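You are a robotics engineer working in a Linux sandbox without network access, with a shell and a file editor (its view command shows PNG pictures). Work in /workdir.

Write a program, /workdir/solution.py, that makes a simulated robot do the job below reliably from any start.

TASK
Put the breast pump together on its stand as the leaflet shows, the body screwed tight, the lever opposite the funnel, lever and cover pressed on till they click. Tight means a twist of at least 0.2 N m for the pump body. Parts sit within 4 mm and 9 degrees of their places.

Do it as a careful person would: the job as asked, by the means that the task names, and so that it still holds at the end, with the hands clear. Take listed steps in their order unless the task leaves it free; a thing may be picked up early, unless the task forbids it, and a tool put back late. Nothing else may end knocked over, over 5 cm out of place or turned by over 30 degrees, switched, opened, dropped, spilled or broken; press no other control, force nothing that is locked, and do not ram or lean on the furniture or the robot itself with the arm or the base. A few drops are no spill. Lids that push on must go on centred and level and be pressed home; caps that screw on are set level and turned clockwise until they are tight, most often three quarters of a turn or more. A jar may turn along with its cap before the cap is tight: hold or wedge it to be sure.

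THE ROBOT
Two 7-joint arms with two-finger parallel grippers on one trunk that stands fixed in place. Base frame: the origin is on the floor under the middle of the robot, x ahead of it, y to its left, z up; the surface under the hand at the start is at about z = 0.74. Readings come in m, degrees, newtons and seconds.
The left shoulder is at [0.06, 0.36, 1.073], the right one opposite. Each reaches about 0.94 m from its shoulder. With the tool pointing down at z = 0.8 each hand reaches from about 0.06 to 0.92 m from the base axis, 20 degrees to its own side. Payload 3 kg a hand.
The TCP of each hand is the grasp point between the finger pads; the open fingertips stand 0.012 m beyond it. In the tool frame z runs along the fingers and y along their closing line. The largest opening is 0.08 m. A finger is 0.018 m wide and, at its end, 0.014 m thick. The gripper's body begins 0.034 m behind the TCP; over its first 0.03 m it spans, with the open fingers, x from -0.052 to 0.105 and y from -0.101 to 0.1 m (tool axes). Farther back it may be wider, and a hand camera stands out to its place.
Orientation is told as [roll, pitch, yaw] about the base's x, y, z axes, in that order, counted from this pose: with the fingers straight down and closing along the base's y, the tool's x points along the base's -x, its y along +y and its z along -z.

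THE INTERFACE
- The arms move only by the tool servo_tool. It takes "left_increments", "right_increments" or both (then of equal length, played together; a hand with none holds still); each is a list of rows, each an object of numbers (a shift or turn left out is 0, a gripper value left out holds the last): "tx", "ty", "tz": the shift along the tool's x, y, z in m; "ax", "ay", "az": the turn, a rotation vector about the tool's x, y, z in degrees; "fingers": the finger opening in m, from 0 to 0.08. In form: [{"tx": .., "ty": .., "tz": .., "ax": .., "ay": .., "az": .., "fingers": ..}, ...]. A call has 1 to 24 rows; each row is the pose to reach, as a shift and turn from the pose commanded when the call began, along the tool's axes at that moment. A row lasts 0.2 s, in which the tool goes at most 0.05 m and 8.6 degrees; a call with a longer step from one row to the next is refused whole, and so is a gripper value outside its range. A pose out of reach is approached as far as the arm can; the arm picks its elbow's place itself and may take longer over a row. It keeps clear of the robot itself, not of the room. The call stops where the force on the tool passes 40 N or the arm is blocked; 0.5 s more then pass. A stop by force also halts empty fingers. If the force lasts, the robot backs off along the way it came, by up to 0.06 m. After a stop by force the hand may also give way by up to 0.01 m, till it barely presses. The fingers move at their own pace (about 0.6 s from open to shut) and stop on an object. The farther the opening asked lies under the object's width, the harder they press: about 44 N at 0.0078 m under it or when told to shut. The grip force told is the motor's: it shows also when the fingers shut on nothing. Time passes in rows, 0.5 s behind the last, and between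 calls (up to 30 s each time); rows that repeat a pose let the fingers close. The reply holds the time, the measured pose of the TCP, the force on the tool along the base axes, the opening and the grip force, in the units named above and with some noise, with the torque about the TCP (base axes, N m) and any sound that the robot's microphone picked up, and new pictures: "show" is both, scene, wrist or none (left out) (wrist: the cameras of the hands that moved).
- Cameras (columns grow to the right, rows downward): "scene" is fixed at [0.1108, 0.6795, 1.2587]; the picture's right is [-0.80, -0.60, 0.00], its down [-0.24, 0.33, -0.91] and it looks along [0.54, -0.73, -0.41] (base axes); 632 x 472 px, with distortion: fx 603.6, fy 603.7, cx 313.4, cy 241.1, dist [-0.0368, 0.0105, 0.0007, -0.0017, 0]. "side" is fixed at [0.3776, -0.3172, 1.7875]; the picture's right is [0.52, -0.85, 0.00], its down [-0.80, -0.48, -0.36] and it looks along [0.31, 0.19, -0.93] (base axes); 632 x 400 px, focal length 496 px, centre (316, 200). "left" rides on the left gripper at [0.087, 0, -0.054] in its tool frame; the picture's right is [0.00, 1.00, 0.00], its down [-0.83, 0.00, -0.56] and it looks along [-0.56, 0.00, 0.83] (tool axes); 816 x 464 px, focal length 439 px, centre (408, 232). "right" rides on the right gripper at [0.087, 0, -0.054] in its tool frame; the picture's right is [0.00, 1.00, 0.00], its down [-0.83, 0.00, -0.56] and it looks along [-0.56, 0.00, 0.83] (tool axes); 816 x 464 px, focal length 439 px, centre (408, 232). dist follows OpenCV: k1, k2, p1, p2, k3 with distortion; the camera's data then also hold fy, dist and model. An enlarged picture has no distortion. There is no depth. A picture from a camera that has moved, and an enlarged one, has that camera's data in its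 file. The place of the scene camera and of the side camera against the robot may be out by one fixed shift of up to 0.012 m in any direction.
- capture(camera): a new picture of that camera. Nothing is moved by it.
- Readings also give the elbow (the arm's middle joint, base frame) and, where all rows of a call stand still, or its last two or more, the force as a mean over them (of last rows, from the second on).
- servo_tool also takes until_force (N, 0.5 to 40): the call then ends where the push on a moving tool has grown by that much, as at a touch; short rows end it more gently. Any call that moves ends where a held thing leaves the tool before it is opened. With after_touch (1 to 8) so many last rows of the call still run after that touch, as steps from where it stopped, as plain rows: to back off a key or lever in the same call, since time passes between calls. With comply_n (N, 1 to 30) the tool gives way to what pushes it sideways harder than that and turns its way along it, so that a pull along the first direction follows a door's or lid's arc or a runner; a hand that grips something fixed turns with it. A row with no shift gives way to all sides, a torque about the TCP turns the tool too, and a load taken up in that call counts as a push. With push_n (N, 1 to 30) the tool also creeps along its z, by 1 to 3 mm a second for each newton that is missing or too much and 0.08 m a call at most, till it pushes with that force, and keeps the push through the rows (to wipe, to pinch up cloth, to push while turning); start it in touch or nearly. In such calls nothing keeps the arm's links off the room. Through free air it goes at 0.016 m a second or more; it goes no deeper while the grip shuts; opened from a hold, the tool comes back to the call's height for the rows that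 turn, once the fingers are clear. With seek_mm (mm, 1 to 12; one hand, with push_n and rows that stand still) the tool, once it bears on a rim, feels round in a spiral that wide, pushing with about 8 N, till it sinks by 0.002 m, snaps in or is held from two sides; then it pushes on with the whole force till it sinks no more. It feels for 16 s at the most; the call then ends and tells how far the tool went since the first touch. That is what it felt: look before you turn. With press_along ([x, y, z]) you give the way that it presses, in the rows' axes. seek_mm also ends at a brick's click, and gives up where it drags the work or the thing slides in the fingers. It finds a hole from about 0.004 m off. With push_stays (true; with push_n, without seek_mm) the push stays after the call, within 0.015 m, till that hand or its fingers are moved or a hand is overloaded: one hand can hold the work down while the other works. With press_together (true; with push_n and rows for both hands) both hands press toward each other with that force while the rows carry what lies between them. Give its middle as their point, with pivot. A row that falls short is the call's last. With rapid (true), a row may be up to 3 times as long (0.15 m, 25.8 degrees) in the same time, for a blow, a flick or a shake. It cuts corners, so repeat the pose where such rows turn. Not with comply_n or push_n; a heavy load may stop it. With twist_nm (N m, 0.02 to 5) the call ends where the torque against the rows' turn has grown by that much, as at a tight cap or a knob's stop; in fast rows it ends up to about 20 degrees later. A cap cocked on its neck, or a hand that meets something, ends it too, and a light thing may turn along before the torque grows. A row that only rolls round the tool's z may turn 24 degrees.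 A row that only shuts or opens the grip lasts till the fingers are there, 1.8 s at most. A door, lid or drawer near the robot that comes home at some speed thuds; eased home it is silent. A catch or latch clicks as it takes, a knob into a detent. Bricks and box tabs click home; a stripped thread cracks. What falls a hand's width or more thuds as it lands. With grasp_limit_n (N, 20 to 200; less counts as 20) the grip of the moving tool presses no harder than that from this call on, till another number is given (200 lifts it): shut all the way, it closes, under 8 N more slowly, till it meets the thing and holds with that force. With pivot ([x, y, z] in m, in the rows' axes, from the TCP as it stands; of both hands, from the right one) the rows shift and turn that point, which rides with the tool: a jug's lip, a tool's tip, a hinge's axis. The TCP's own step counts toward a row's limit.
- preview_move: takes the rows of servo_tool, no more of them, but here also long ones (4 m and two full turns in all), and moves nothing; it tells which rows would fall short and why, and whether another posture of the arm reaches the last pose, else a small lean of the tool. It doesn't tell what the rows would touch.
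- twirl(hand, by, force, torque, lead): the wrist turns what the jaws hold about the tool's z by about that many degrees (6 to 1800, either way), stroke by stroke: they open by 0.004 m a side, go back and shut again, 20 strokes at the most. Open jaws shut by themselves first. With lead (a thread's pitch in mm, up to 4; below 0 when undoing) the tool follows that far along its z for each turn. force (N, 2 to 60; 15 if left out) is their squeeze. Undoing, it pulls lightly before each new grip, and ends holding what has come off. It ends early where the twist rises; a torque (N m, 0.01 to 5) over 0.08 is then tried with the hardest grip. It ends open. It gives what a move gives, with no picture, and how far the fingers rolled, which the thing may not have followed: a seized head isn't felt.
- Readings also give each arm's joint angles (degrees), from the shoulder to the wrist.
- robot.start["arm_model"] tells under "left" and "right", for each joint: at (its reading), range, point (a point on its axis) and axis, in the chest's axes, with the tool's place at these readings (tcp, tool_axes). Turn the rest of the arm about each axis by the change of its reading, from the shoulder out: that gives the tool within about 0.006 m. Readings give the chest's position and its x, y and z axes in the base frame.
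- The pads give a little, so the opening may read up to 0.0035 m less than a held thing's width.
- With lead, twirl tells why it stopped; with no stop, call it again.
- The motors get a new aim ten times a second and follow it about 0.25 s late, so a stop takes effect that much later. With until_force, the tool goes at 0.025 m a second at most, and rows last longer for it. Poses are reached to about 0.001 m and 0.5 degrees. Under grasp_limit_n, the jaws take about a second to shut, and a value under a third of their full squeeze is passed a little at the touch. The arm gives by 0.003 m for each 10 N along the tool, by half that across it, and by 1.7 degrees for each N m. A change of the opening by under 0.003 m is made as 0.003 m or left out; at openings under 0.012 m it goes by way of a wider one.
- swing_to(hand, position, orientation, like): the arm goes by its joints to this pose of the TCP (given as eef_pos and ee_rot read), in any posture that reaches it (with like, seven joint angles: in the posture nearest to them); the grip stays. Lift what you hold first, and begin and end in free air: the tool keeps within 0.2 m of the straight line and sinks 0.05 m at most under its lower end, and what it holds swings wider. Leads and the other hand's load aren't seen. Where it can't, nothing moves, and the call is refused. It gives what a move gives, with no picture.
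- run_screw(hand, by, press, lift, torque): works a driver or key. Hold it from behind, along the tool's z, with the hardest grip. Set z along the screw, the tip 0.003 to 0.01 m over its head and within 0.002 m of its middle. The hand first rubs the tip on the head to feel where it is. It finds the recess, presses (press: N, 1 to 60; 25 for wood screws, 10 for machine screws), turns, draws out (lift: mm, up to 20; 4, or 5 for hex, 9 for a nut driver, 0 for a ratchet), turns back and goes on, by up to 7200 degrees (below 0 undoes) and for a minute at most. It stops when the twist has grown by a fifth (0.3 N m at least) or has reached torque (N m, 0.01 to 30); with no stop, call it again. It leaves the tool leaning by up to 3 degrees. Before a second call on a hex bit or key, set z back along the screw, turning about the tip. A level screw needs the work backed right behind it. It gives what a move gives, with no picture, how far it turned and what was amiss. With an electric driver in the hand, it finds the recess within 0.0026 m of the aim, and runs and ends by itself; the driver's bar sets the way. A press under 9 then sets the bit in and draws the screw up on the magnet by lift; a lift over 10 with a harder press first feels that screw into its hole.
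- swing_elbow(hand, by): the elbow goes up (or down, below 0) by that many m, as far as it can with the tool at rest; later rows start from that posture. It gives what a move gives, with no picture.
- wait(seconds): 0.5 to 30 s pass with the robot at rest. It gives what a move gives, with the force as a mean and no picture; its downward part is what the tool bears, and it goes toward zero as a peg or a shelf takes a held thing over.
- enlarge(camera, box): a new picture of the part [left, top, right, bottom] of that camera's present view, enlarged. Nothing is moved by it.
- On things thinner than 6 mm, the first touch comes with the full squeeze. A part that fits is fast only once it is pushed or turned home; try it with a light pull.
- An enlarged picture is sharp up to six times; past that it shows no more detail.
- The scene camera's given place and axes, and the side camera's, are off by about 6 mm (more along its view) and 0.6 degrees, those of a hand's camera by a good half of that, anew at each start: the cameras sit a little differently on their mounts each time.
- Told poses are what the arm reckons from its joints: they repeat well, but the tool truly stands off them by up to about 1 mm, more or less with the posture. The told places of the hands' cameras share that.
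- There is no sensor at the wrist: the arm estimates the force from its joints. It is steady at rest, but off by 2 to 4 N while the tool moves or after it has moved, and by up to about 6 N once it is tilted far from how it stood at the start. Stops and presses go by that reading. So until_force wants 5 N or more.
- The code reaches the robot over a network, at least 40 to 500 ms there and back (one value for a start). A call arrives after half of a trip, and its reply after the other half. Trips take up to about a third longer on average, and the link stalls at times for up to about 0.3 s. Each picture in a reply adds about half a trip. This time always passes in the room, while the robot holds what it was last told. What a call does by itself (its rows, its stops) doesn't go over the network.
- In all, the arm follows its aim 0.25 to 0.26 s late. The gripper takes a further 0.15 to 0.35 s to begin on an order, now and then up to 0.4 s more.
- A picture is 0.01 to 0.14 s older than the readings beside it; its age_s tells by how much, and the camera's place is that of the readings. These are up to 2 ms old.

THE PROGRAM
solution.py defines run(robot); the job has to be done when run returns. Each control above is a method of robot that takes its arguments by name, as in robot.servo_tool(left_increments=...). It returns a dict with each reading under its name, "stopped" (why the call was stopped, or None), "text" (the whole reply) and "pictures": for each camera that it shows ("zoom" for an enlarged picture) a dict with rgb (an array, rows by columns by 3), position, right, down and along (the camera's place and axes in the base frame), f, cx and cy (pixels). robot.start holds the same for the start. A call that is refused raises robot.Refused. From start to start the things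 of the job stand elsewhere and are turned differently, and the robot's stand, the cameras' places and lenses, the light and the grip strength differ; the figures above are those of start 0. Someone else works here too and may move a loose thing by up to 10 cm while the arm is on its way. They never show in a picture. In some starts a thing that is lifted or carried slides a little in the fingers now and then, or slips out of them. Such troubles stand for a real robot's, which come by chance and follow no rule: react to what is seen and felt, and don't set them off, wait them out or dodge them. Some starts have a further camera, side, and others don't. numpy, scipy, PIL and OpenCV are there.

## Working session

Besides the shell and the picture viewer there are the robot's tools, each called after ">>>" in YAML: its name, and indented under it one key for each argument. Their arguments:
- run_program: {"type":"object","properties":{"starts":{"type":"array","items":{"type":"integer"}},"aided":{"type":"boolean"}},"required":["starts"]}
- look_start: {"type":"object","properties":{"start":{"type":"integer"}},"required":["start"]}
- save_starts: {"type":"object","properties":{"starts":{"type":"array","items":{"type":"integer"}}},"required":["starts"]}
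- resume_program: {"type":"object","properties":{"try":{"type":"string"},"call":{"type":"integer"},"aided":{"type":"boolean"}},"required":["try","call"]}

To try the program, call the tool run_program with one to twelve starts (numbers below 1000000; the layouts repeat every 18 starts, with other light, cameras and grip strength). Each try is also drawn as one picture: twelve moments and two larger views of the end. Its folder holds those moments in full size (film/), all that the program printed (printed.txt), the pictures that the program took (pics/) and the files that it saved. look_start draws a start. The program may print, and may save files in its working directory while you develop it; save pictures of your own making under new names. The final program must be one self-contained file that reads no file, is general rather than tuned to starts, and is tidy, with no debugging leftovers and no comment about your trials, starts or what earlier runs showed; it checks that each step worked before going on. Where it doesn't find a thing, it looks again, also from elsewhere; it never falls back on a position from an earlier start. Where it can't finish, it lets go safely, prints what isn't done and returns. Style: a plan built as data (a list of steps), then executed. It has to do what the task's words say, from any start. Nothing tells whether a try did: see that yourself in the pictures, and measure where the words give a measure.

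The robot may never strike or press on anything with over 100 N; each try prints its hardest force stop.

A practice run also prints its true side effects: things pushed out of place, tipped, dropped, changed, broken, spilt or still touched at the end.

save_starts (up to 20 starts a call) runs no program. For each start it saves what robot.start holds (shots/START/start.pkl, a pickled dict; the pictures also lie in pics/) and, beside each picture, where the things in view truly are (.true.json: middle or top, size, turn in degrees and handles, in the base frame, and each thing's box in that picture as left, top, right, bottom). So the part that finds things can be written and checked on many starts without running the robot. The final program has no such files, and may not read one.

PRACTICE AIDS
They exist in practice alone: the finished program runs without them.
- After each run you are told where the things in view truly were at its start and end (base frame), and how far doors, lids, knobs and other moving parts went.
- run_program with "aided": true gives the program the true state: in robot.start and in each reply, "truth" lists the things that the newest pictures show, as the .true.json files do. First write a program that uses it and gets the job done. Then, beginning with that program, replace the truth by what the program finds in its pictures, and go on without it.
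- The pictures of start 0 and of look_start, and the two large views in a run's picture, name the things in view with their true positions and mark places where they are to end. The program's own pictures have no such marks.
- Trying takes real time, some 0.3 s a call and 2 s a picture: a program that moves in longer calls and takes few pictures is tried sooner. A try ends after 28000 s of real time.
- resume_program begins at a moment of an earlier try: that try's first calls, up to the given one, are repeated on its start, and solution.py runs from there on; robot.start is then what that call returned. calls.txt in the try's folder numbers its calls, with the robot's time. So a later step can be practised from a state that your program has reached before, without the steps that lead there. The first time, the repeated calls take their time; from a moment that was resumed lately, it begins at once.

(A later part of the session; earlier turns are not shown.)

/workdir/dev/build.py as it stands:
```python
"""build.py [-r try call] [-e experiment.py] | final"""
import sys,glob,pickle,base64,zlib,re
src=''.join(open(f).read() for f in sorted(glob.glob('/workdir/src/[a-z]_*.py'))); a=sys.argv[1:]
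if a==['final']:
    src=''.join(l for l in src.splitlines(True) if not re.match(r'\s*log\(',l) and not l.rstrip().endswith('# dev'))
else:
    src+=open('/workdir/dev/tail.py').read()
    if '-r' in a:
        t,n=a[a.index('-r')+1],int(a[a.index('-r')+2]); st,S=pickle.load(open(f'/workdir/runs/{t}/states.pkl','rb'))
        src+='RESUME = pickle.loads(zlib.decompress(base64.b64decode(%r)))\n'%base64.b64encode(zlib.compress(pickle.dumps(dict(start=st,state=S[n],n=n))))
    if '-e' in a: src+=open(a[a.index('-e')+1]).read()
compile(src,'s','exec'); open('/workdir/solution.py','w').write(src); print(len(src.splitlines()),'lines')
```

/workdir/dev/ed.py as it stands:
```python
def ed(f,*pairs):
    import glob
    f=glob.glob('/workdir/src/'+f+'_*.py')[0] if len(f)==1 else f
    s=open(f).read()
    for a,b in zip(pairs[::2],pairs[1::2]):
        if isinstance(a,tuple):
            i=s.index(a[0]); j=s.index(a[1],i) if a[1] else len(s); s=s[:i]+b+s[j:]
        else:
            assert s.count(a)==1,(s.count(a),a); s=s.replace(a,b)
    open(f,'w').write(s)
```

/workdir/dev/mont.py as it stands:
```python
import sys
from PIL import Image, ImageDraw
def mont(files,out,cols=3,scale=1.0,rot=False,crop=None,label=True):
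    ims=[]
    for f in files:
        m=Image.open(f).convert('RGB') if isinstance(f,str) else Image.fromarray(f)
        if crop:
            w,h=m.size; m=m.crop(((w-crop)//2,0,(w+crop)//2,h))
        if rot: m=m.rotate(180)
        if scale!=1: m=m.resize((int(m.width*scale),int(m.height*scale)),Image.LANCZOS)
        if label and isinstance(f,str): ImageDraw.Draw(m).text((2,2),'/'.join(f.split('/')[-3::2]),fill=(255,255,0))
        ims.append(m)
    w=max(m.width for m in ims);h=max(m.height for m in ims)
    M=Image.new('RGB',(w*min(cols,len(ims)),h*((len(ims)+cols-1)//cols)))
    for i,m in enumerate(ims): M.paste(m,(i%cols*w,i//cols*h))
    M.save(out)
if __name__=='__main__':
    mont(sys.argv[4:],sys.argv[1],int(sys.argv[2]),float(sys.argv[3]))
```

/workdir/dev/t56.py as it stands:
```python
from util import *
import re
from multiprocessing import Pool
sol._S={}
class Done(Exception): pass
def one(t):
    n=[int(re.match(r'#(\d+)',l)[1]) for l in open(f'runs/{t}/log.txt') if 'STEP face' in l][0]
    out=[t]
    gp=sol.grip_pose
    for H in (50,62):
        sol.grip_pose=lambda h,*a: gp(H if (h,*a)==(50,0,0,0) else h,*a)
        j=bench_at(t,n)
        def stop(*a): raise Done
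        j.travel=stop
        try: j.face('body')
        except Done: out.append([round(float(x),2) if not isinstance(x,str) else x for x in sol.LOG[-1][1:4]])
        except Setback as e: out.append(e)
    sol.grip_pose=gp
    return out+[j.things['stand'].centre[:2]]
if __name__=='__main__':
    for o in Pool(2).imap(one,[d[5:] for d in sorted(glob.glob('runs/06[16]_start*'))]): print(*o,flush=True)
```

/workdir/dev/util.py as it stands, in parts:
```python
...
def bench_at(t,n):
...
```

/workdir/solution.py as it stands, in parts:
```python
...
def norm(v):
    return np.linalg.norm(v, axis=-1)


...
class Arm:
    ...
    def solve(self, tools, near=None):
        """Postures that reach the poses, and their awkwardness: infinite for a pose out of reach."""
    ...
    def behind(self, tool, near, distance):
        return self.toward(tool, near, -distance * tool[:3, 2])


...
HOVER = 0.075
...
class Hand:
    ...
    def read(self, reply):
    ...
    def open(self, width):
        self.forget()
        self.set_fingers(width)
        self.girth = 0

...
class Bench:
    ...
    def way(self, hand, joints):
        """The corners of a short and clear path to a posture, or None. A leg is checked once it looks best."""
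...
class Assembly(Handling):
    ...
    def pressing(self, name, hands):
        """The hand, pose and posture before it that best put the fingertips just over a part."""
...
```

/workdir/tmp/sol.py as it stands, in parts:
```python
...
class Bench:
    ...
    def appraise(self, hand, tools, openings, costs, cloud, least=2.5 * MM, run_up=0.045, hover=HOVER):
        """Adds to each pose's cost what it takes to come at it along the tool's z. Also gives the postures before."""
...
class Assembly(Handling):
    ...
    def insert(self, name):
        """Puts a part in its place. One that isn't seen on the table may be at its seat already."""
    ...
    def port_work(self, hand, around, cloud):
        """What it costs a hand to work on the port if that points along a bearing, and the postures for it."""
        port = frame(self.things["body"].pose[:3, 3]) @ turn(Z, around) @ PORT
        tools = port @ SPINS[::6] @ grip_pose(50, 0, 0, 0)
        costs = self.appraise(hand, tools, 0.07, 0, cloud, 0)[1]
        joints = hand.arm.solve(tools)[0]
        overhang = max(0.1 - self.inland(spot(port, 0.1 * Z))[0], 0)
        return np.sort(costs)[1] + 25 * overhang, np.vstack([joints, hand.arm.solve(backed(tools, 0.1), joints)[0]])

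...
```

```bash
cd /workdir && python3 - <<'EOF'
import sys; sys.path.insert(0,'dev')
from ed import ed
ed('i','self.appraise(hand, tools, 0.07, 0, cloud, 0)[1]','self.appraise(hand, tools, 0.07, 0, cloud, 0, hover=0.09)[1]')
ed('dev/t56.py','for H in (50,62)','for H in (50,)')
EOF
timeout 570 python3 dev/t56.py; cat dev/dry.py | head -60
```

```text
061_start176 [5.61, 'left', 440.0] [ 0.58 -0.15]
061_start177 [5.8, 'left', 200.0] [ 0.65 -0.04]
061_start178 [4.49, 'left', 55.0] [0.4  0.03]
061_start179 [4.53, 'left', 410.0] [ 0.44 -0.13]
061_start180 [5.06, 'left', 55.0] [ 0.44 -0.04]
061_start181 [5.12, 'left', 425.0] [ 0.4  -0.05]
061_start182 [3.44, 'left', 40.0] [0.49 0.1 ]
061_start183 [4.21, 'left', 185.0] [ 0.52 -0.13]
061_start184 [6.3, 'left', 200.0] [0.61 0.12]
061_start185 [4.56, 'left', 365.0] [ 0.39 -0.02]
061_start186 [5.48, 'left', 440.0] [ 0.5  -0.12]
061_start187 [4.74, 'left', 185.0] [ 0.5  -0.13]
066_start188 [3.89, 'left', 55.0] [0.48 0.05]
066_start189 [5.22, 'left', 40.0] [ 0.45 -0.02]
066_start190 [5.67, 'left', 40.0] [0.59 0.07]
066_start191 [3.48, 'left', 40.0] [0.52 0.11]
066_start194 [5.62, 'left', 440.0] [ 0.58 -0.15]
066_start195 [5.77, 'left', 200.0] [ 0.65 -0.04]
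066_start196 [4.62, 'left', 55.0] [0.4  0.03]
066_start197 [4.53, 'left', 410.0] [ 0.45 -0.14]
066_start198 [4.97, 'left', 40.0] [ 0.44 -0.04]
066_start199 [5.0, 'left', 425.0] [ 0.41 -0.07]
066_start200 [3.43, 'left', 40.0] [0.49 0.1 ]
066_start201 [5.06, 'left', 170.0] [ 0.57 -0.13]
from util import *
import traceback
def fmt(x):
    if isinstance(x,(float,np.floating)): return '%.3g'%x
    if isinstance(x,(list,tuple)): return '('+' '.join(map(fmt,x))+')'
    if isinstance(x,np.ndarray): return '['+' '.join('%g'%round(v,1 if abs(x).max()>1.5 else 2) for v in x.ravel())+']'
    return str(x)
sol._S={'last':{'left_grasp_force':0,'right_grasp_force':0}}; sol.tru=lambda *a,**k:None; sol.shot=lambda *a:''
class Dry(Assembly):
    def __init__(s,n):
        st=pickle.load(open(f'shots/{n}/start.pkl','rb')); super().__init__(types.SimpleNamespace(start=st,Refused=KeyError))
        s.things=world(n)
        P=pickle.load(open('tmp/layouts.pkl','rb'))[n]
        for k,p in P.items(): s.things[k].pose=p
        top=np.zeros(CELLS[::-1]); top[50:520,50:290]=1; s.table_top=ndimage.distance_transform_edt(top)*CELL
    def call(s,control,**a):
        for h in s.hands:
            if control=='swing_to' and a['hand']==h.name: h.joints=np.array(a['like']); h.tool=tool_pose(a['position'],a['orientation'])
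            for r in a.get(h.name+'_increments',[]):
                h.tool=h.aim@twist(np.array([r['tx'],r['ty'],r['tz'],r['ax']*DEG,r['ay']*DEG,r['az']*DEG]))
                h.joints=h.arm.solve(h.tool[None],h.joints)[0][0]
                if 'fingers' in r: h.width=r['fingers'] or h.girth
            if h.load: h.load.pose=h.tool@h.hold
        s.clicks=1
        return dict(stopped='torque' if 'twist_nm' in a else None)
    def inspect(s,*a): return True
    def close_views(s,*a): return []
    def check_load(s,*a): return 1
    def check_last(self,t): pass
    def measure(s,*a): pass
    def glance(s,*a): pass
    def review(s,name,*a):
        p,h=s.things[name],s.home(name); p.pose=frame(h[:3,3],(turn_onto(p.pose[:3,2],h[:3,2])@p.pose)[:3,:3])
    def push(s,*a,**k): pass
    def tighten(s,h,o): s.stroke(h,40); return True
    def survey(s): pass
def play(j,n):
    sol.LOG.clear(); t0=time.time(); p='stand'
    try:
        for a,p in [('set_out','stand')]+[('insert',p) for p in ('bottle','valve','body')]+[('screw','body'),('face','body')]+[('insert',p) for p in ('diaphragm','stem','lever','funnel','cushion','cover')]:
            for h in j.hands: h.busy=False
            getattr(j,a)(p)
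        res='ok'
    except Setback as e: res='FAIL %s %s %s'%(p,e,[f.name for f in traceback.extract_tb(e.__traceback__)][1:])
    out=[]
    for l in sol.LOG:
        if l[0]=='fetch': out.append('%s:%s%.0f'%(l[1][:3],l[2][0],l[3]))
        elif l[0] in('screw','face'): out.append('%s:%s%.0f@%d'%(l[0],l[2][0],l[1],l[3]))
        elif l[0]=='aside': out.append('ASIDE%.0f'%l[1])
        elif l[0]=='spot': out.append(fmt(l[1][:2]))
        elif l[0]=='meeting': out.append('m')
        elif l[0]=='watch' and not np.isfinite(l[2]): out.append('NOWATCH')
    print(n,res,*out,'%.0fs'%(time.time()-t0),flush=True)
if __name__=='__main__':
  for n in eval(sys.argv[1]): play(Dry(n),n)
```

```bash
cd /workdir && python3 - <<'EOF'
import sys; sys.path.insert(0,'dev')
from util import *
j=bench_at('066_start190',581); h=j.fitter
hand,tool,joints=j.pressing('cover',[h]); t,q=hand.arm.behind(tool,joints,HOVER)
print(hand.name,norm((t-tool)[:3,3]),q,hand.arm.solve(t[None],q)[1], j.way(hand,q))
EOF
python3 dev/dry.py '[0,10]'; python3 dev/build.py final; awk 'length>120' solution.py; grep -n "_S\[\|_S\.\|tru(\|shot(\|log(\|dbg\|squeeze\b\|# dev" solution.py; python3 -m pyflakes solution.py 2>&1 | head; python3 - <<'EOF'
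import ast,re,collections
s=open('/workdir/solution.py').read(); t=ast.parse(s)
words=collections.Counter(re.findall(r'[A-Za-z_]\w*',s))
for n in ast.walk(t):
    if isinstance(n,(ast.FunctionDef,ast.ClassDef)) and words[n.name]<2: print('unused',n.name)
for n in t.body:
    if isinstance(n,ast.Assign):
        for x in ast.walk(n):
            if isinstance(x,ast.Name) and isinstance(x.ctx,ast.Store) and words[x.id]<2: print('unused const',x.id)
for f in ast.walk(t):
    if isinstance(f,ast.FunctionDef):
        st={x.id for x in ast.walk(f) if isinstance(x,ast.Name) and isinstance(x.ctx,ast.Store)}|{a.arg for a in f.args.args}
        ld={x.id for x in ast.walk(f) if isinstance(x,ast.Name) and isinstance(x.ctx,ast.Load)}
        u=st-ld-{'_','self'}
        if u: print(f.name,u)
EOF
```

```text
left 0.06749999999999991 [   1.41   60.      8.13   41.08   30.13  113.48 -115.75] [2.76] [[   1.41   60.      8.13   41.08   30.13  113.48 -115.75]]
0 ok [0.44 -0.04] sta:l1 bot:l0 val:r2 bod:r5 m screw:r0@90 face:l6@440 dia:r1 ste:r0 lev:r9 m fun:l1 cus:l2 cov:l2 62s
10 ok [0.59 0.07] sta:l0 bot:l0 val:l0 bod:l6 m screw:l0@225 face:l6@40 dia:r0 ste:r0 lev:r12 m fun:l1 cus:l2 cov:l2 45s
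2209 lines
425:        return np.log(cv2.GaussianBlur(np.asarray(self.picture["rgb"], np.float32), (0, 0), 0.7) + 120)
600:    tones = np.log(cv2.GaussianBlur(np.asarray(view.picture["rgb"], np.float32), (0, 0), 1) + 4)
python3.13: No module named pyflakes
unused run
resting_poses {'_views'}
```

```bash
cd /workdir && python3 - <<'EOF'
import sys; sys.path.insert(0,'dev')
from ed import ed
ed('z','ATTEMPTS = 8\n','ATTEMPTS = 8\nSETBACKS = (Setback, ValueError, LookupError)  # the last two arise when a picture leaves a fit without data\n',
'except Setback as setback:','except SETBACKS as setback:','with suppress(Setback):','with suppress(*SETBACKS):')
EOF
python3 dev/build.py final; tail -50 solution.py; cp solution.py tmp/final_067.py; rm -rf tmp/src_067; cp -r src tmp/src_067
```

```text
2210 lines
            self.travel(hand, self.rest(hand))


PLAN = [
    (Assembly.set_out, "stand"),
    (Assembly.insert, "bottle"),
    (Assembly.insert, "valve"),
    (Assembly.insert, "body"),
    (Assembly.screw, "body"),
    (Assembly.face, "body"),
    (Assembly.insert, "diaphragm"),
    (Assembly.insert, "stem"),
    (Assembly.insert, "lever"),
    (Assembly.insert, "funnel"),
    (Assembly.insert, "cushion"),
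    (Assembly.insert, "cover"),
    (Assembly.straighten, "cover"),
]
ATTEMPTS = 8
SETBACKS = (Setback, ValueError, LookupError)  # the last two arise when a picture leaves a fit without data


def carry_out(job, plan):
    """Works through the plan, going back to any part that has come off again. Returns the steps left undone."""
    done, setbacks, attempts = 0, 0, [0] * len(plan)
    while done < len(plan) and attempts[done] < ATTEMPTS:
        attempts[done] += 1
        try:
            job.get_ready(setbacks)
            done = next((k for k in range(done) if plan[k][1] not in job.pump), done)
            action, name = plan[done]
            action(job, name)
            done, setbacks = done + 1, 0
        except SETBACKS as setback:
            print(f"Setback: {setback}")
            setbacks += 1
    return plan[done:]


def run(robot):
    job = Assembly(robot)
    undone = carry_out(job, PLAN)
    with suppress(*SETBACKS):
        if undone:
            job.step_back()
        job.clear_away()
    if undone:
        print("Not done:", ", ".join(f"{action.__name__} {name}" for action, name in undone))
    else:
        print("The pump is put together.")
```

>>> run_program:
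  starts: [202,203,204,205,206,207,208,209,210,211,212,213]

```text
start 202: the program ran to its end; ended at 912 s after 628 calls; force stops 0; side effects: none; picture: runs/067_start202/film.png
truly, at the start (base frame, m): pump stand middle [0.7, 0.1, 0.763], turned -90.0 degrees; collecting bottle middle [0.804, -0.067, 0.787], turned -112.0 degrees; pump valve middle [0.598, 0.014, 0.752], turned -170.0 degrees; pump diaphragm middle [0.693, -0.046, 0.752], turned -139.0 degrees; pump stem middle [0.521, -0.101, 0.763], turned -27.0 degrees; pump funnel middle [0.512, 0.175, 0.769], turned 134.0 degrees; funnel cushion middle [0.825, 0.099, 0.762], turned 129.0 degrees; pump body middle [0.812, 0.292, 0.76], turned -10.0 degrees; pump lever middle [0.49, -0.001, 0.761], turned -116.0 degrees; funnel cover middle [0.811, 0.413, 0.752], turned 79.0 degrees; funnel block middle [0.66, 0.325, 0.751], turned -90.0 degrees; lever post middle [0.74, -0.22, 0.787], turned -90.0 degrees
truly, at the end (base frame, m): pump stand middle [0.61, 0.122, 0.763], turned -112.0 degrees; collecting bottle middle [0.611, 0.122, 0.799], turned 87.0 degrees; pump valve middle [0.611, 0.123, 0.846], turned -7.0 degrees; pump diaphragm middle [0.611, 0.122, 0.909], turned -127.0 degrees; pump stem middle [0.612, 0.122, 0.924], turned 9.0 degrees; pump funnel middle [0.553, 0.099, 0.909], turned 46.0 degrees; funnel cushion middle [0.548, 0.097, 0.913], turned -27.0 degrees; pump body middle [0.594, 0.116, 0.873], turned 22.0 degrees; pump lever middle [0.63, 0.13, 0.878], turned 21.0 degrees; funnel cover middle [0.528, 0.089, 0.932], turned -46.0 degrees
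The pump is put together.

start 203: the program ran to its end; ended at 1022 s after 623 calls; force stops 0; side effects: none; picture: runs/067_start203/film.png
truly, at the start (base frame, m): pump stand middle [0.651, 0.118, 0.763], turned -178.0 degrees; collecting bottle middle [0.637, -0.085, 0.787], turned 168.0 degrees; pump valve middle [0.547, -0.072, 0.752], turned 38.0 degrees; pump diaphragm middle [0.768, 0.045, 0.752], turned 73.0 degrees; pump stem middle [0.516, -0.207, 0.763], turned 116.0 degrees; pump funnel middle [0.488, 0.334, 0.769], turned 124.0 degrees; funnel cushion middle [0.768, 0.123, 0.762], turned -79.0 degrees; pump body middle [0.522, 0.122, 0.76], turned 119.0 degrees; pump lever middle [0.809, -0.236, 0.761], turned -42.0 degrees; funnel cover middle [0.667, 0.482, 0.752], turned 62.0 degrees; funnel block middle [0.61, 0.325, 0.751], turned -90.0 degrees; lever post middle [0.69, -0.22, 0.787], turned -90.0 degrees; leaflet middle [0.94, 0.108, 0.873], turned -84.0 degrees
truly, at the end (base frame, m): pump stand middle [0.388, -0.01, 0.763], turned 145.0 degrees; collecting bottle middle [0.388, -0.01, 0.799], turned -31.0 degrees; pump valve middle [0.389, -0.01, 0.846], turned 148.0 degrees; pump diaphragm middle [0.388, -0.011, 0.909], turned 90.0 degrees; pump stem middle [0.388, -0.011, 0.924], turned 77.0 degrees; pump funnel middle [0.45, -0.004, 0.909], turned 85.0 degrees; funnel cushion middle [0.456, -0.003, 0.913], turned -117.0 degrees; pump body middle [0.406, -0.008, 0.873], turned -174.0 degrees; pump lever middle [0.368, -0.012, 0.878], turned -174.0 degrees; funnel cover middle [0.477, -0.001, 0.932], turned 39.0 degrees; funnel block middle [0.61, 0.325, 0.751], turned -90.0 degrees
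Setback: the funnel has slipped out of the fingers
The pump is put together.

start 204: the program ran to its end; ended at 1003 s after 632 calls; force stops 0; side effects: none; picture: runs/067_start204/film.png
truly, at the start (base frame, m): pump stand middle [0.729, 0.176, 0.763], turned 59.0 degrees; collecting bottle middle [0.546, 0.054, 0.787], turned -53.0 degrees; pump valve middle [0.552, 0.175, 0.752], turned 171.0 degrees; pump diaphragm middle [0.666, 0.055, 0.752], turned 10.0 degrees; pump stem middle [0.771, 0.004, 0.763], turned -156.0 degrees; pump funnel middle [0.653, 0.539, 0.769], turned 141.0 degrees; funnel cushion middle [0.547, 0.243, 0.762], turned -174.0 degrees; pump body middle [0.709, 0.32, 0.78], turned -76.0 degrees; pump lever middle [0.723, -0.178, 0.76], turned 54.0 degrees; funnel cover middle [0.711, 0.433, 0.752], turned -4.0 degrees; funnel block middle [0.61, 0.375, 0.751], turned -90.0 degrees; lever post middle [0.67, -0.232, 0.787], turned -63.0 degrees
truly, at the end (base frame, m): pump stand middle [0.5, -0.119, 0.763], turned -1.0 degrees; collecting bottle middle [0.501, -0.119, 0.799], turned 105.0 degrees; pump valve middle [0.501, -0.119, 0.846], turned -32.0 degrees; pump diaphragm middle [0.499, -0.119, 0.909], turned -18.0 degrees; pump stem middle [0.5, -0.119, 0.924], turned 160.0 degrees; pump funnel middle [0.439, -0.128, 0.909], turned 48.0 degrees; funnel cushion middle [0.433, -0.128, 0.913], turned 96.0 degrees; pump body middle [0.483, -0.122, 0.873], turned 8.0 degrees; pump lever middle [0.521, -0.116, 0.878], turned 8.0 degrees; funnel cover middle [0.411, -0.131, 0.932], turned -118.0 degrees; funnel block middle [0.61, 0.375, 0.751], turned -90.0 degrees
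Setback: the funnel has slipped out of the fingers
The pump is put together.

start 205: the program ran to its end; ended at 985 s after 642 calls; force stops 0; side effects: none; picture: runs/067_start205/film.png
truly, at the start (base frame, m): pump stand middle [0.59, 0.153, 0.763], turned 79.0 degrees; collecting bottle middle [0.454, 0.072, 0.787], turned 113.0 degrees; pump valve middle [0.376, 0.002, 0.752], turned 85.0 degrees; pump diaphragm middle [0.81, 0.036, 0.752], turned 97.0 degrees; pump stem middle [0.549, 0.026, 0.763], turned 58.0 degrees; pump funnel middle [0.58, 0.532, 0.769], turned 71.0 degrees; funnel cushion middle [0.762, 0.283, 0.762], turned -63.0 degrees; pump body middle [0.776, 0.191, 0.76], turned -99.0 degrees; pump lever middle [0.804, -0.165, 0.761], turned 109.0 degrees; funnel cover middle [0.704, 0.426, 0.752], turned 28.0 degrees; lever post middle [0.69, -0.17, 0.787], turned -90.0 degrees; funnel block middle [0.61, 0.375, 0.751], turned -90.0 degrees; leaflet middle [0.963, 0.132, 0.873], turned -91.0 degrees
truly, at the end (base frame, m): pump stand middle [0.499, -0.125, 0.763], turned 70.0 degrees; collecting bottle middle [0.5, -0.124, 0.799], turned -120.0 degrees; pump valve middle [0.5, -0.125, 0.846], turned -119.0 degrees; pump diaphragm middle [0.501, -0.124, 0.909], turned 28.0 degrees; pump stem middle [0.501, -0.125, 0.924], turned 35.0 degrees; pump funnel middle [0.437, -0.13, 0.909], turned 5.0 degrees; funnel cushion middle [0.431, -0.13, 0.912], turned 141.0 degrees; pump body middle [0.482, -0.126, 0.873], turned 5.0 degrees; pump lever middle [0.521, -0.122, 0.878], turned 6.0 degrees; funnel cover middle [0.409, -0.132, 0.931], turned -91.0 degrees; funnel block middle [0.61, 0.375, 0.751], turned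 -90.0 degrees
Setback: the funnel has slipped out of the fingers
The pump is put together.

start 206: the program ran to its end; ended at 982 s after 646 calls; force stops 0; side effects: none; picture: runs/067_start206/film.png
truly, at the start (base frame, m): pump stand middle [0.485, 0.046, 0.763], turned -122.0 degrees; collecting bottle middle [0.752, 0.029, 0.787], turned 60.0 degrees; pump valve middle [0.599, -0.154, 0.752], turned 116.0 degrees; pump diaphragm middle [0.659, -0.064, 0.752], turned 172.0 degrees; pump stem middle [0.798, -0.094, 0.763], turned 21.0 degrees; pump funnel middle [0.465, 0.242, 0.769], turned -68.0 degrees; funnel cushion middle [0.768, 0.406, 0.762], turned -160.0 degrees; pump body middle [0.741, 0.282, 0.76], turned 96.0 degrees; pump lever middle [0.754, -0.304, 0.761], turned 155.0 degrees; funnel cover middle [0.644, 0.135, 0.752], turned 179.0 degrees; lever post middle [0.69, -0.22, 0.787], turned -90.0 degrees; funnel block middle [0.61, 0.325, 0.751], turned -90.0 degrees
truly, at the end (base frame, m): pump stand middle [0.487, 0.048, 0.763], turned -122.0 degrees; collecting bottle middle [0.487, 0.047, 0.799], turned 77.0 degrees; pump valve middle [0.487, 0.047, 0.846], turned 122.0 degrees; pump diaphragm middle [0.487, 0.048, 0.909], turned -153.0 degrees; pump stem middle [0.486, 0.048, 0.924], turned 59.0 degrees; pump funnel middle [0.523, 0.098, 0.909], turned 20.0 degrees; funnel cushion middle [0.526, 0.103, 0.913], turned -160.0 degrees; pump body middle [0.498, 0.062, 0.873], turned -125.0 degrees; pump lever middle [0.475, 0.031, 0.878], turned -126.0 degrees; funnel cover middle [0.539, 0.121, 0.931], turned -93.0 degrees; funnel block middle [0.61, 0.325, 0.751], turned -90.0 degrees
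Setback: the left hand didn't get hold of a part
The pump is put together.

start 207: the program ran to its end; ended at 886 s after 574 calls; force stops 0; side effects: none; picture: runs/067_start207/film.png
truly, at the start (base frame, m): pump stand middle [0.732, -0.067, 0.763], turned 179.0 degrees; collecting bottle middle [0.884, -0.283, 0.787], turned -29.0 degrees; pump valve middle [0.668, 0.1, 0.752], turned 164.0 degrees; pump diaphragm middle [0.585, 0.185, 0.752], turned -40.0 degrees; pump stem middle [0.608, 0.024, 0.763], turned -20.0 degrees; pump funnel middle [0.791, 0.318, 0.769], turned 30.0 degrees; funnel cushion middle [0.478, 0.167, 0.762], turned 96.0 degrees; pump body middle [0.938, 0.34, 0.76], turned 163.0 degrees; pump lever middle [0.588, -0.198, 0.761], turned 110.0 degrees; funnel cover middle [0.745, 0.159, 0.752], turned 175.0 degrees; funnel block middle [0.66, 0.325, 0.751], turned -90.0 degrees; lever post middle [0.74, -0.22, 0.787], turned -90.0 degrees
truly, at the end (base frame, m): pump stand middle [0.452, -0.021, 0.763], turned -144.0 degrees; collecting bottle middle [0.452, -0.02, 0.799], turned -12.0 degrees; pump valve middle [0.452, -0.02, 0.846], turned 59.0 degrees; pump diaphragm middle [0.452, -0.021, 0.909], turned -92.0 degrees; pump stem middle [0.452, -0.02, 0.924], turned 7.0 degrees; pump funnel middle [0.392, -0.04, 0.909], turned -74.0 degrees; funnel cushion middle [0.387, -0.042, 0.913], turned -4.0 degrees; pump body middle [0.434, -0.026, 0.873], turned 19.0 degrees; pump lever middle [0.471, -0.014, 0.878], turned 19.0 degrees; funnel cover middle [0.366, -0.049, 0.931], turned 104.0 degrees
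The pump is put together.

start 208: the program ran to its end; ended at 793 s after 577 calls; force stops 0; side effects: none; picture: runs/067_start208/film.png
truly, at the start (base frame, m): pump stand middle [0.601, 0.091, 0.763], turned -91.0 degrees; collecting bottle middle [0.5, -0.166, 0.787], turned -172.0 degrees; pump valve middle [0.516, -0.043, 0.752], turned 58.0 degrees; pump diaphragm middle [0.615, -0.066, 0.752], turned -117.0 degrees; pump stem middle [0.638, -0.225, 0.763], turned 29.0 degrees; pump funnel middle [0.751, 0.355, 0.769], turned 90.0 degrees; funnel cushion middle [0.762, 0.271, 0.762], turned -154.0 degrees; pump body middle [0.764, 0.087, 0.76], turned -154.0 degrees; pump lever middle [0.721, -0.213, 0.76], turned -167.0 degrees; funnel cover middle [0.417, 0.173, 0.752], turned 3.0 degrees; lever post middle [0.747, -0.283, 0.787], turned -61.0 degrees; funnel block middle [0.61, 0.275, 0.751], turned -90.0 degrees; leaflet middle [0.949, 0.049, 0.873], turned -92.0 degrees
truly, at the end (base frame, m): pump stand middle [0.59, 0.069, 0.763], turned -91.0 degrees; collecting bottle middle [0.59, 0.069, 0.799], turned -159.0 degrees; pump valve middle [0.59, 0.069, 0.846], turned 55.0 degrees; pump diaphragm middle [0.59, 0.069, 0.909], turned -115.0 degrees; pump stem middle [0.59, 0.069, 0.924], turned 86.0 degrees; pump funnel middle [0.636, 0.111, 0.909], turned 101.0 degrees; funnel cushion middle [0.641, 0.114, 0.913], turned -136.0 degrees; pump body middle [0.604, 0.081, 0.873], turned -138.0 degrees; pump lever middle [0.575, 0.055, 0.878], turned -138.0 degrees; funnel cover middle [0.657, 0.129, 0.932], turned -6.0 degrees
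The pump is put together.

start 209: the program ran to its end; ended at 1246 s after 772 calls; force stops 0; side effects: none; picture: runs/067_start209/film.png
truly, at the start (base frame, m): pump stand middle [0.738, 0.094, 0.763], turned 86.0 degrees; collecting bottle middle [0.733, -0.019, 0.787], turned 59.0 degrees; pump valve middle [0.571, 0.258, 0.752], turned -47.0 degrees; pump diaphragm middle [0.465, -0.04, 0.752], turned -20.0 degrees; pump stem middle [0.663, -0.253, 0.763], turned -74.0 degrees; pump funnel middle [0.751, 0.252, 0.769], turned -34.0 degrees; funnel cushion middle [0.565, -0.048, 0.762], turned 46.0 degrees; pump body middle [0.899, 0.395, 0.76], turned 115.0 degrees; pump lever middle [0.853, -0.254, 0.761], turned -42.0 degrees; funnel cover middle [0.707, 0.495, 0.752], turned 141.0 degrees; funnel block middle [0.66, 0.325, 0.751], turned -90.0 degrees; lever post middle [0.74, -0.22, 0.787], turned -90.0 degrees
truly, at the end (base frame, m): pump stand middle [0.524, 0.112, 0.763], turned 55.0 degrees; collecting bottle middle [0.524, 0.112, 0.799], turned 68.0 degrees; pump valve middle [0.524, 0.112, 0.846], turned -70.0 degrees; pump diaphragm middle [0.523, 0.112, 0.909], turned 25.0 degrees; pump stem middle [0.523, 0.112, 0.924], turned -80.0 degrees; pump funnel middle [0.572, 0.151, 0.909], turned 1.0 degrees; funnel cushion middle [0.577, 0.155, 0.913], turned 129.0 degrees; pump body middle [0.538, 0.123, 0.873], turned -141.0 degrees; pump lever middle [0.508, 0.099, 0.878], turned -140.0 degrees; funnel cover middle [0.594, 0.169, 0.931], turned 127.0 degrees
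Setback: the right hand didn't get hold of a part
Setback: the funnel has slipped out of the fingers
Setback: the cushion has slipped out of the fingers
The pump is put together.

start 210: the program ran to its end; ended at 987 s after 606 calls; force stops 0; side effects: none; picture: runs/067_start210/film.png
truly, at the start (base frame, m): pump stand middle [0.681, 0.137, 0.763], turned 168.0 degrees; collecting bottle middle [0.686, -0.019, 0.787], turned -150.0 degrees; pump valve middle [0.697, 0.303, 0.752], turned -52.0 degrees; pump diaphragm middle [0.53, -0.052, 0.752], turned 70.0 degrees; pump stem middle [0.607, -0.216, 0.763], turned 88.0 degrees; pump funnel middle [0.442, 0.347, 0.769], turned -131.0 degrees; funnel cushion middle [0.769, 0.279, 0.762], turned 113.0 degrees; pump body middle [0.488, 0.041, 0.76], turned 9.0 degrees; pump lever middle [0.845, -0.143, 0.761], turned 178.0 degrees; funnel cover middle [0.621, 0.496, 0.752], turned 61.0 degrees; lever post middle [0.69, -0.22, 0.787], turned -90.0 degrees; funnel block middle [0.61, 0.325, 0.751], turned -90.0 degrees
truly, at the end (base frame, m): pump stand middle [0.379, -0.132, 0.763], turned 123.0 degrees; collecting bottle middle [0.379, -0.131, 0.799], turned -16.0 degrees; pump valve middle [0.379, -0.131, 0.846], turned 31.0 degrees; pump diaphragm middle [0.379, -0.132, 0.909], turned 78.0 degrees; pump stem middle [0.379, -0.132, 0.924], turned 64.0 degrees; pump funnel middle [0.431, -0.095, 0.909], turned -145.0 degrees; funnel cushion middle [0.435, -0.092, 0.912], turned 95.0 degrees; pump body middle [0.394, -0.121, 0.873], turned -145.0 degrees; pump lever middle [0.362, -0.143, 0.878], turned -145.0 degrees; funnel cover middle [0.454, -0.079, 0.931], turned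 39.0 degrees; funnel block middle [0.61, 0.325, 0.751], turned -90.0 degrees
The pump is put together.

start 211: the program ran to its end; ended at 951 s after 566 calls; force stops 0; side effects: none; picture: runs/067_start211/film.png
truly, at the start (base frame, m): pump stand middle [0.673, 0.064, 0.763], turned -180.0 degrees; collecting bottle middle [0.544, -0.076, 0.787], turned 177.0 degrees; pump valve middle [0.636, 0.248, 0.752], turned 60.0 degrees; pump diaphragm middle [0.585, 0.182, 0.752], turned -89.0 degrees; pump stem middle [0.525, 0.081, 0.763], turned 100.0 degrees; pump funnel middle [0.816, 0.578, 0.769], turned 112.0 degrees; funnel cushion middle [0.439, 0.194, 0.762], turned 49.0 degrees; pump body middle [0.748, 0.273, 0.76], turned -11.0 degrees; pump lever middle [0.713, -0.171, 0.76], turned 4.0 degrees; funnel cover middle [0.759, 0.474, 0.752], turned -120.0 degrees; lever post middle [0.69, -0.07, 0.787], turned -90.0 degrees; funnel block middle [0.61, 0.475, 0.751], turned -90.0 degrees
truly, at the end (base frame, m): pump stand middle [0.378, -0.001, 0.763], turned 157.0 degrees; collecting bottle middle [0.378, -0.001, 0.799], turned 169.0 degrees; pump valve middle [0.378, -0.001, 0.846], turned -25.0 degrees; pump diaphragm middle [0.378, -0.001, 0.909], turned -117.0 degrees; pump stem middle [0.378, -0.001, 0.924], turned 120.0 degrees; pump funnel middle [0.44, 0.006, 0.909], turned 82.0 degrees; funnel cushion middle [0.446, 0.007, 0.913], turned 64.0 degrees; pump body middle [0.396, 0.001, 0.873], turned -174.0 degrees; pump lever middle [0.358, -0.003, 0.878], turned -173.0 degrees; funnel cover middle [0.468, 0.009, 0.932], turned -144.0 degrees; funnel block middle [0.61, 0.475, 0.751], turned -90.0 degrees
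The pump is put together.

start 212: the program ran to its end; ended at 1026 s after 635 calls; force stops 0; side effects: none; picture: runs/067_start212/film.png
truly, at the start (base frame, m): pump stand middle [0.748, -0.083, 0.763], turned 104.0 degrees; collecting bottle middle [0.58, -0.013, 0.787], turned -83.0 degrees; pump valve middle [0.792, 0.046, 0.752], turned -7.0 degrees; pump diaphragm middle [0.453, 0.004, 0.752], turned 3.0 degrees; pump stem middle [0.452, -0.138, 0.763], turned -9.0 degrees; pump funnel middle [0.455, 0.379, 0.769], turned 1.0 degrees; funnel cushion middle [0.412, 0.131, 0.762], turned -56.0 degrees; pump body middle [0.617, 0.114, 0.76], turned 30.0 degrees; pump lever middle [0.881, -0.259, 0.761], turned 166.0 degrees; funnel cover middle [0.758, 0.294, 0.752], turned -48.0 degrees; lever post middle [0.69, -0.27, 0.787], turned -90.0 degrees; funnel block middle [0.61, 0.275, 0.751], turned -90.0 degrees; leaflet middle [0.95, 0.117, 0.873], turned -93.0 degrees
truly, at the end (base frame, m): pump stand middle [0.576, -0.155, 0.763], turned 116.0 degrees; collecting bottle middle [0.576, -0.154, 0.799], turned 126.0 degrees; pump valve middle [0.577, -0.155, 0.846], turned 166.0 degrees; pump diaphragm middle [0.576, -0.155, 0.909], turned -23.0 degrees; pump stem middle [0.576, -0.155, 0.924], turned -44.0 degrees; pump funnel middle [0.593, -0.094, 0.909], turned 4.0 degrees; funnel cushion middle [0.594, -0.088, 0.912], turned -15.0 degrees; pump body middle [0.581, -0.137, 0.873], turned -106.0 degrees; pump lever middle [0.571, -0.174, 0.878], turned -105.0 degrees; funnel cover middle [0.599, -0.067, 0.931], turned -30.0 degrees
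Setback: the right hand didn't get hold of a part
The pump is put together.

start 213: the program ran to its end; ended at 1884 s after 1152 calls; force stops 0; side effects: pump valve on the floor; picture: runs/067_start213/film.png
truly, at the start (base frame, m): pump stand middle [0.687, -0.054, 0.763], turned -152.0 degrees; collecting bottle middle [0.5, -0.26, 0.787], turned 24.0 degrees; pump valve middle [0.506, -0.08, 0.752], turned 74.0 degrees; pump diaphragm middle [0.462, -0.014, 0.752], turned 25.0 degrees; pump stem middle [0.692, -0.179, 0.763], turned -75.0 degrees; pump funnel middle [0.488, 0.1, 0.769], turned 149.0 degrees; funnel cushion middle [0.71, 0.205, 0.762], turned -59.0 degrees; pump body middle [0.737, 0.095, 0.76], turned 101.0 degrees; pump lever middle [0.827, -0.339, 0.761], turned 137.0 degrees; funnel cover middle [0.773, 0.335, 0.752], turned -59.0 degrees; funnel block middle [0.61, 0.225, 0.751], turned -90.0 degrees; lever post middle [0.69, -0.32, 0.787], turned -90.0 degrees; leaflet middle [0.947, 0.022, 0.873], turned -91.0 degrees
truly, at the end (base frame, m): pump stand middle [0.655, -0.038, 0.763], turned -145.0 degrees; collecting bottle middle [0.656, -0.038, 0.799], turned 112.0 degrees; pump valve middle [0.247, 0.046, 0.017], turned -128.0 degrees; pump diaphragm middle [0.656, -0.038, 0.909], turned -24.0 degrees; pump stem middle [0.656, -0.038, 0.924], turned -85.0 degrees; pump funnel middle [0.598, -0.059, 0.909], turned 117.0 degrees; funnel cushion middle [0.592, -0.061, 0.913], turned -142.0 degrees; pump body middle [0.639, -0.044, 0.873], turned 20.0 degrees; pump lever middle [0.675, -0.031, 0.878], turned 19.0 degrees; funnel cover middle [0.572, -0.068, 0.932], turned -157.0 degrees
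Setback: the bottle has slipped out of the fingers
Setback: the left hand didn't get hold of a part
Setback: the left hand didn't get hold of a part
Setback: the right hand didn't get hold of a part
Setback: the right hand didn't get hold of a part
Setback: the right hand didn't get hold of a part
Setback: the valve has slipped out of the fingers
Setback: the valve has come off the pump
Setback: the lever has slipped out of the fingers
The pump is put together.
```

View /workdir/runs/067_start213/film.png

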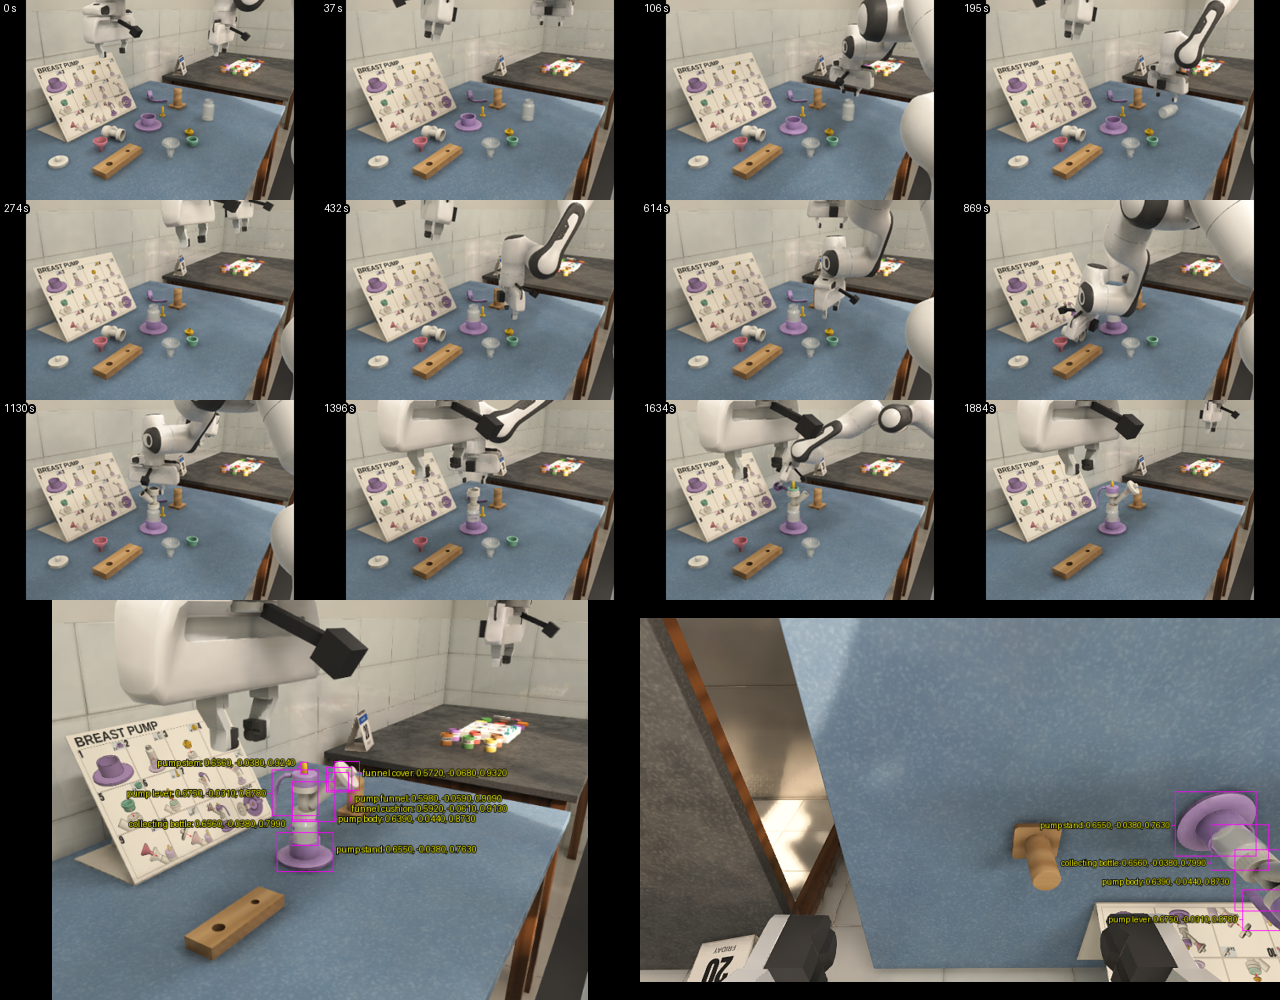

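```bash
cd /workdir; grep -n "enlarge\|wait" runs/067_start213/calls.txt | awk '{printf "%s(%s,%s) ", $1, $2, substr($4,1,1)}' | sed 's/[0-9]*://g'; ls runs/067_start213/pics | grep png | wc -l;  ls runs/067_start213/pics | grep zoom.png | head -100 | tr '\n' ' '; cat dev/mont.py
```

```text
37(41.2,e) 38(41.3,e) 39(41.5,e) 40(41.7,e) 44(75.4,e) 50(82.8,e) 60(92.5,e) 66(104.7,e) 72(112.1,e) 74(115.3,w) 120(196.3,e) 126(203.5,e) 131(212.5,e) 132(212.6,e) 139(221.0,e) 140(221.1,e) 146(230.1,e) 147(230.2,e) 149(231.7,e) 150(231.8,e) 156(240.5,e) 157(240.7,e) 161(244.1,e) 162(244.2,e) 168(254.8,e) 218(344.7,e) 268(433.4,e) 318(522.5,e) 368(616.5,e) 374(624.3,e) 380(636.7,e) 381(636.8,e) 398(660.6,e) 399(660.8,e) 404(669.3,w) 489(829.5,e) 490(829.6,e) 493(835.0,e) 494(835.1,e) 498(844.3,e) 499(844.4,e) 505(864.3,e) 511(871.8,e) 517(887.5,e) 518(887.7,e) 525(896.0,e) 526(896.2,e) 532(904.9,e) 533(905.0,e) 625(1077.5,e) 626(1077.6,e) 629(1082.8,e) 630(1083.0,e) 634(1092.4,e) 635(1092.6,e) 641(1106.3,e) 647(1113.9,e) 653(1122.4,e) 654(1122.5,e) 656(1124.3,e) 657(1124.5,e) 661(1129.6,e) 662(1129.7,e) 666(1133.8,e) 667(1134.0,e) 672(1141.4,e) 684(1162.0,e) 696(1183.2,e) 708(1205.1,e) 720(1226.6,e) 732(1248.3,e) 760(1293.2,e) 774(1317.9,e) 798(1352.1,e) 810(1374.6,e) 822(1396.5,e) 842(1425.0,e) 843(1425.1,e) 848(1437.6,e) 856(1448.2,e) 861(1455.4,e) 867(1463.3,e) 874(1473.8,e) 875(1474.0,e) 877(1476.6,e) 878(1476.7,e) 884(1485.7,e) 885(1485.8,e) 889(1491.1,e) 890(1491.3,e) 895(1498.9,e) 901(1506.0,e) 906(1511.3,e) 907(1511.4,e) 909(1512.9,e) 910(1513.0,e) 915(1519.2,e) 916(1519.3,e) 920(1523.3,e) 921(1523.4,e) 925(1530.8,e) 931(1539.0,w) 977(1622.3,e) 983(1629.1,e) 992(1646.9,e) 993(1647.0,e) 1000(1655.4,e) 1001(1655.5,e) 1010(1683.3,e) 1011(1683.4,e) 1013(1686.7,e) 1014(1686.8,e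) 1028(1709.2,e) 1029(1709.3,e) 1034(1716.0,e) 1040(1723.6,e) 1053(1743.7,e) 1055(1746.5,e) 1059(1752.7,e) 1068(1764.0,e) 1069(1764.1,e) 1074(1773.4,e) 1080(1780.9,e) 1090(1796.1,e) 1092(1799.3,e) 1099(1811.2,e) 1108(1822.8,e) 1109(1822.9,e) 1114(1829.8,e) 1120(1836.5,e) 1130(1851.2,e) 1132(1854.2,e) 1147(1875.6,e) 1148(1875.7,e) 285
043_zoom.png 044_zoom.png 045_zoom.png 046_zoom.png 051_zoom.png 058_zoom.png 070_zoom.png 077_zoom.png 085_zoom.png 1032_zoom.png 1038_zoom.png 1048_zoom.png 1049_zoom.png 1056_zoom.png 1057_zoom.png 1066_zoom.png 1067_zoom.png 1069_zoom.png 1070_zoom.png 1084_zoom.png 1085_zoom.png 1090_zoom.png 1097_zoom.png 1110_zoom.png 1112_zoom.png 1116_zoom.png 1125_zoom.png 1126_zoom.png 1131_zoom.png 1137_zoom.png 1147_zoom.png 1149_zoom.png 1156_zoom.png 1166_zoom.png 1167_zoom.png 1172_zoom.png 1178_zoom.png 1188_zoom.png 1190_zoom.png 1205_zoom.png 1206_zoom.png 140_zoom.png 146_zoom.png 152_zoom.png 153_zoom.png 161_zoom.png 162_zoom.png 168_zoom.png 169_zoom.png 172_zoom.png 173_zoom.png 179_zoom.png 180_zoom.png 184_zoom.png 186_zoom.png 192_zoom.png 247_zoom.png 300_zoom.png 353_zoom.png 406_zoom.png 412_zoom.png 418_zoom.png 419_zoom.png 437_zoom.png 438_zoom.png 532_zoom.png 533_zoom.png 536_zoom.png 537_zoom.png 541_zoom.png 542_zoom.png 548_zoom.png 555_zoom.png 561_zoom.png 562_zoom.png 569_zoom.png 570_zoom.png 576_zoom.png 577_zoom.png 673_zoom.png 674_zoom.png 677_zoom.png 678_zoom.png 682_zoom.png 683_zoom.png 689_zoom.png 695_zoom.png 701_zoom.png 702_zoom.png 704_zoom.png 705_zoom.png 710_zoom.png 711_zoom.png 715_zoom.png 716_zoom.png 721_zoom.png 733_zoom.png 745_zoom.png 758_zoom.png 770_zoom.png import sys
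from PIL import Image, ImageDraw
def mont(files,out,cols=3,scale=1.0,rot=False,crop=None,label=True):
    ims=[]
    for f in files:
        m=Image.open(f).convert('RGB') if isinstance(f,str) else Image.fromarray(f)
        if crop:
            w,h=m.size; m=m.crop(((w-crop)//2,0,(w+crop)//2,h))
        if rot: m=m.rotate(180)
        if scale!=1: m=m.resize((int(m.width*scale),int(m.height*scale)),Image.LANCZOS)
        if label and isinstance(f,str): ImageDraw.Draw(m).text((2,2),'/'.join(f.split('/')[-3::2]),fill=(255,255,0))
        ims.append(m)
    w=max(m.width for m in ims);h=max(m.height for m in ims)
    M=Image.new('RGB',(w*min(cols,len(ims)),h*((len(ims)+cols-1)//cols)))
    for i,m in enumerate(ims): M.paste(m,(i%cols*w,i//cols*h))
    M.save(out)
if __name__=='__main__':
    mont(sys.argv[4:],sys.argv[1],int(sys.argv[2]),float(sys.argv[3]))
```

```bash
cd /workdir && rm -f tmp/a.png; P=runs/067_start213/pics; python3 dev/mont.py tmp/a.png 4 0.5 $(for n in 192 247 300 353 406 412 418 419 437 438 532 533 541 542 576 577 673 674 682 683; do echo $P/${n}_zoom.png; done); sed -n '165,176p;366,408p' runs/067_start213/calls.txt | tr '\n' ';'
```

```text
165 253.6 s swing_to;166 254.4 s servo_tool;167 254.4 s capture;168 254.8 s enlarge;169 255.9 s servo_tool;170 258.1 s servo_tool;171 259.5 s servo_tool;172 260.7 s servo_tool;173 261.5 s servo_tool;174 262.6 s servo_tool;175 263.6 s servo_tool;176 264.4 s servo_tool;366 616.0 s servo_tool;367 616.1 s capture;368 616.5 s enlarge;369 617.6 s servo_tool;370 620.0 s servo_tool;371 621.8 s servo_tool;372 623.0 s servo_tool;373 624.2 s servo_tool;374 624.3 s enlarge;375 629.5 s swing_to;376 630.5 s servo_tool;377 631.3 s servo_tool;378 635.2 s swing_to;379 636.6 s servo_tool;380 636.7 s enlarge;381 636.8 s enlarge;382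 638.7 s servo_tool;383 641.1 s servo_tool;384 642.2 s servo_tool;385 643.7 s servo_tool;386 644.5 s servo_tool;387 645.7 s servo_tool;388 646.7 s servo_tool;389 647.5 s servo_tool;390 649.1 s servo_tool;391 650.1 s servo_tool;392 654.2 s swing_to;393 654.9 s servo_tool;394 656.2 s servo_tool;395 657.0 s servo_tool;396 659.8 s swing_to;397 660.6 s servo_tool;398 660.6 s enlarge;399 660.8 s enlarge;400 663.0 s servo_tool;401 665.2 s servo_tool;402 666.4 s servo_tool;403 667.7 s servo_tool;404 669.3 s wait;405 670.0 s servo_tool;406 671.0 s servo_tool;407 672.4 s servo_tool;408 673.4 s servo_tool;
```

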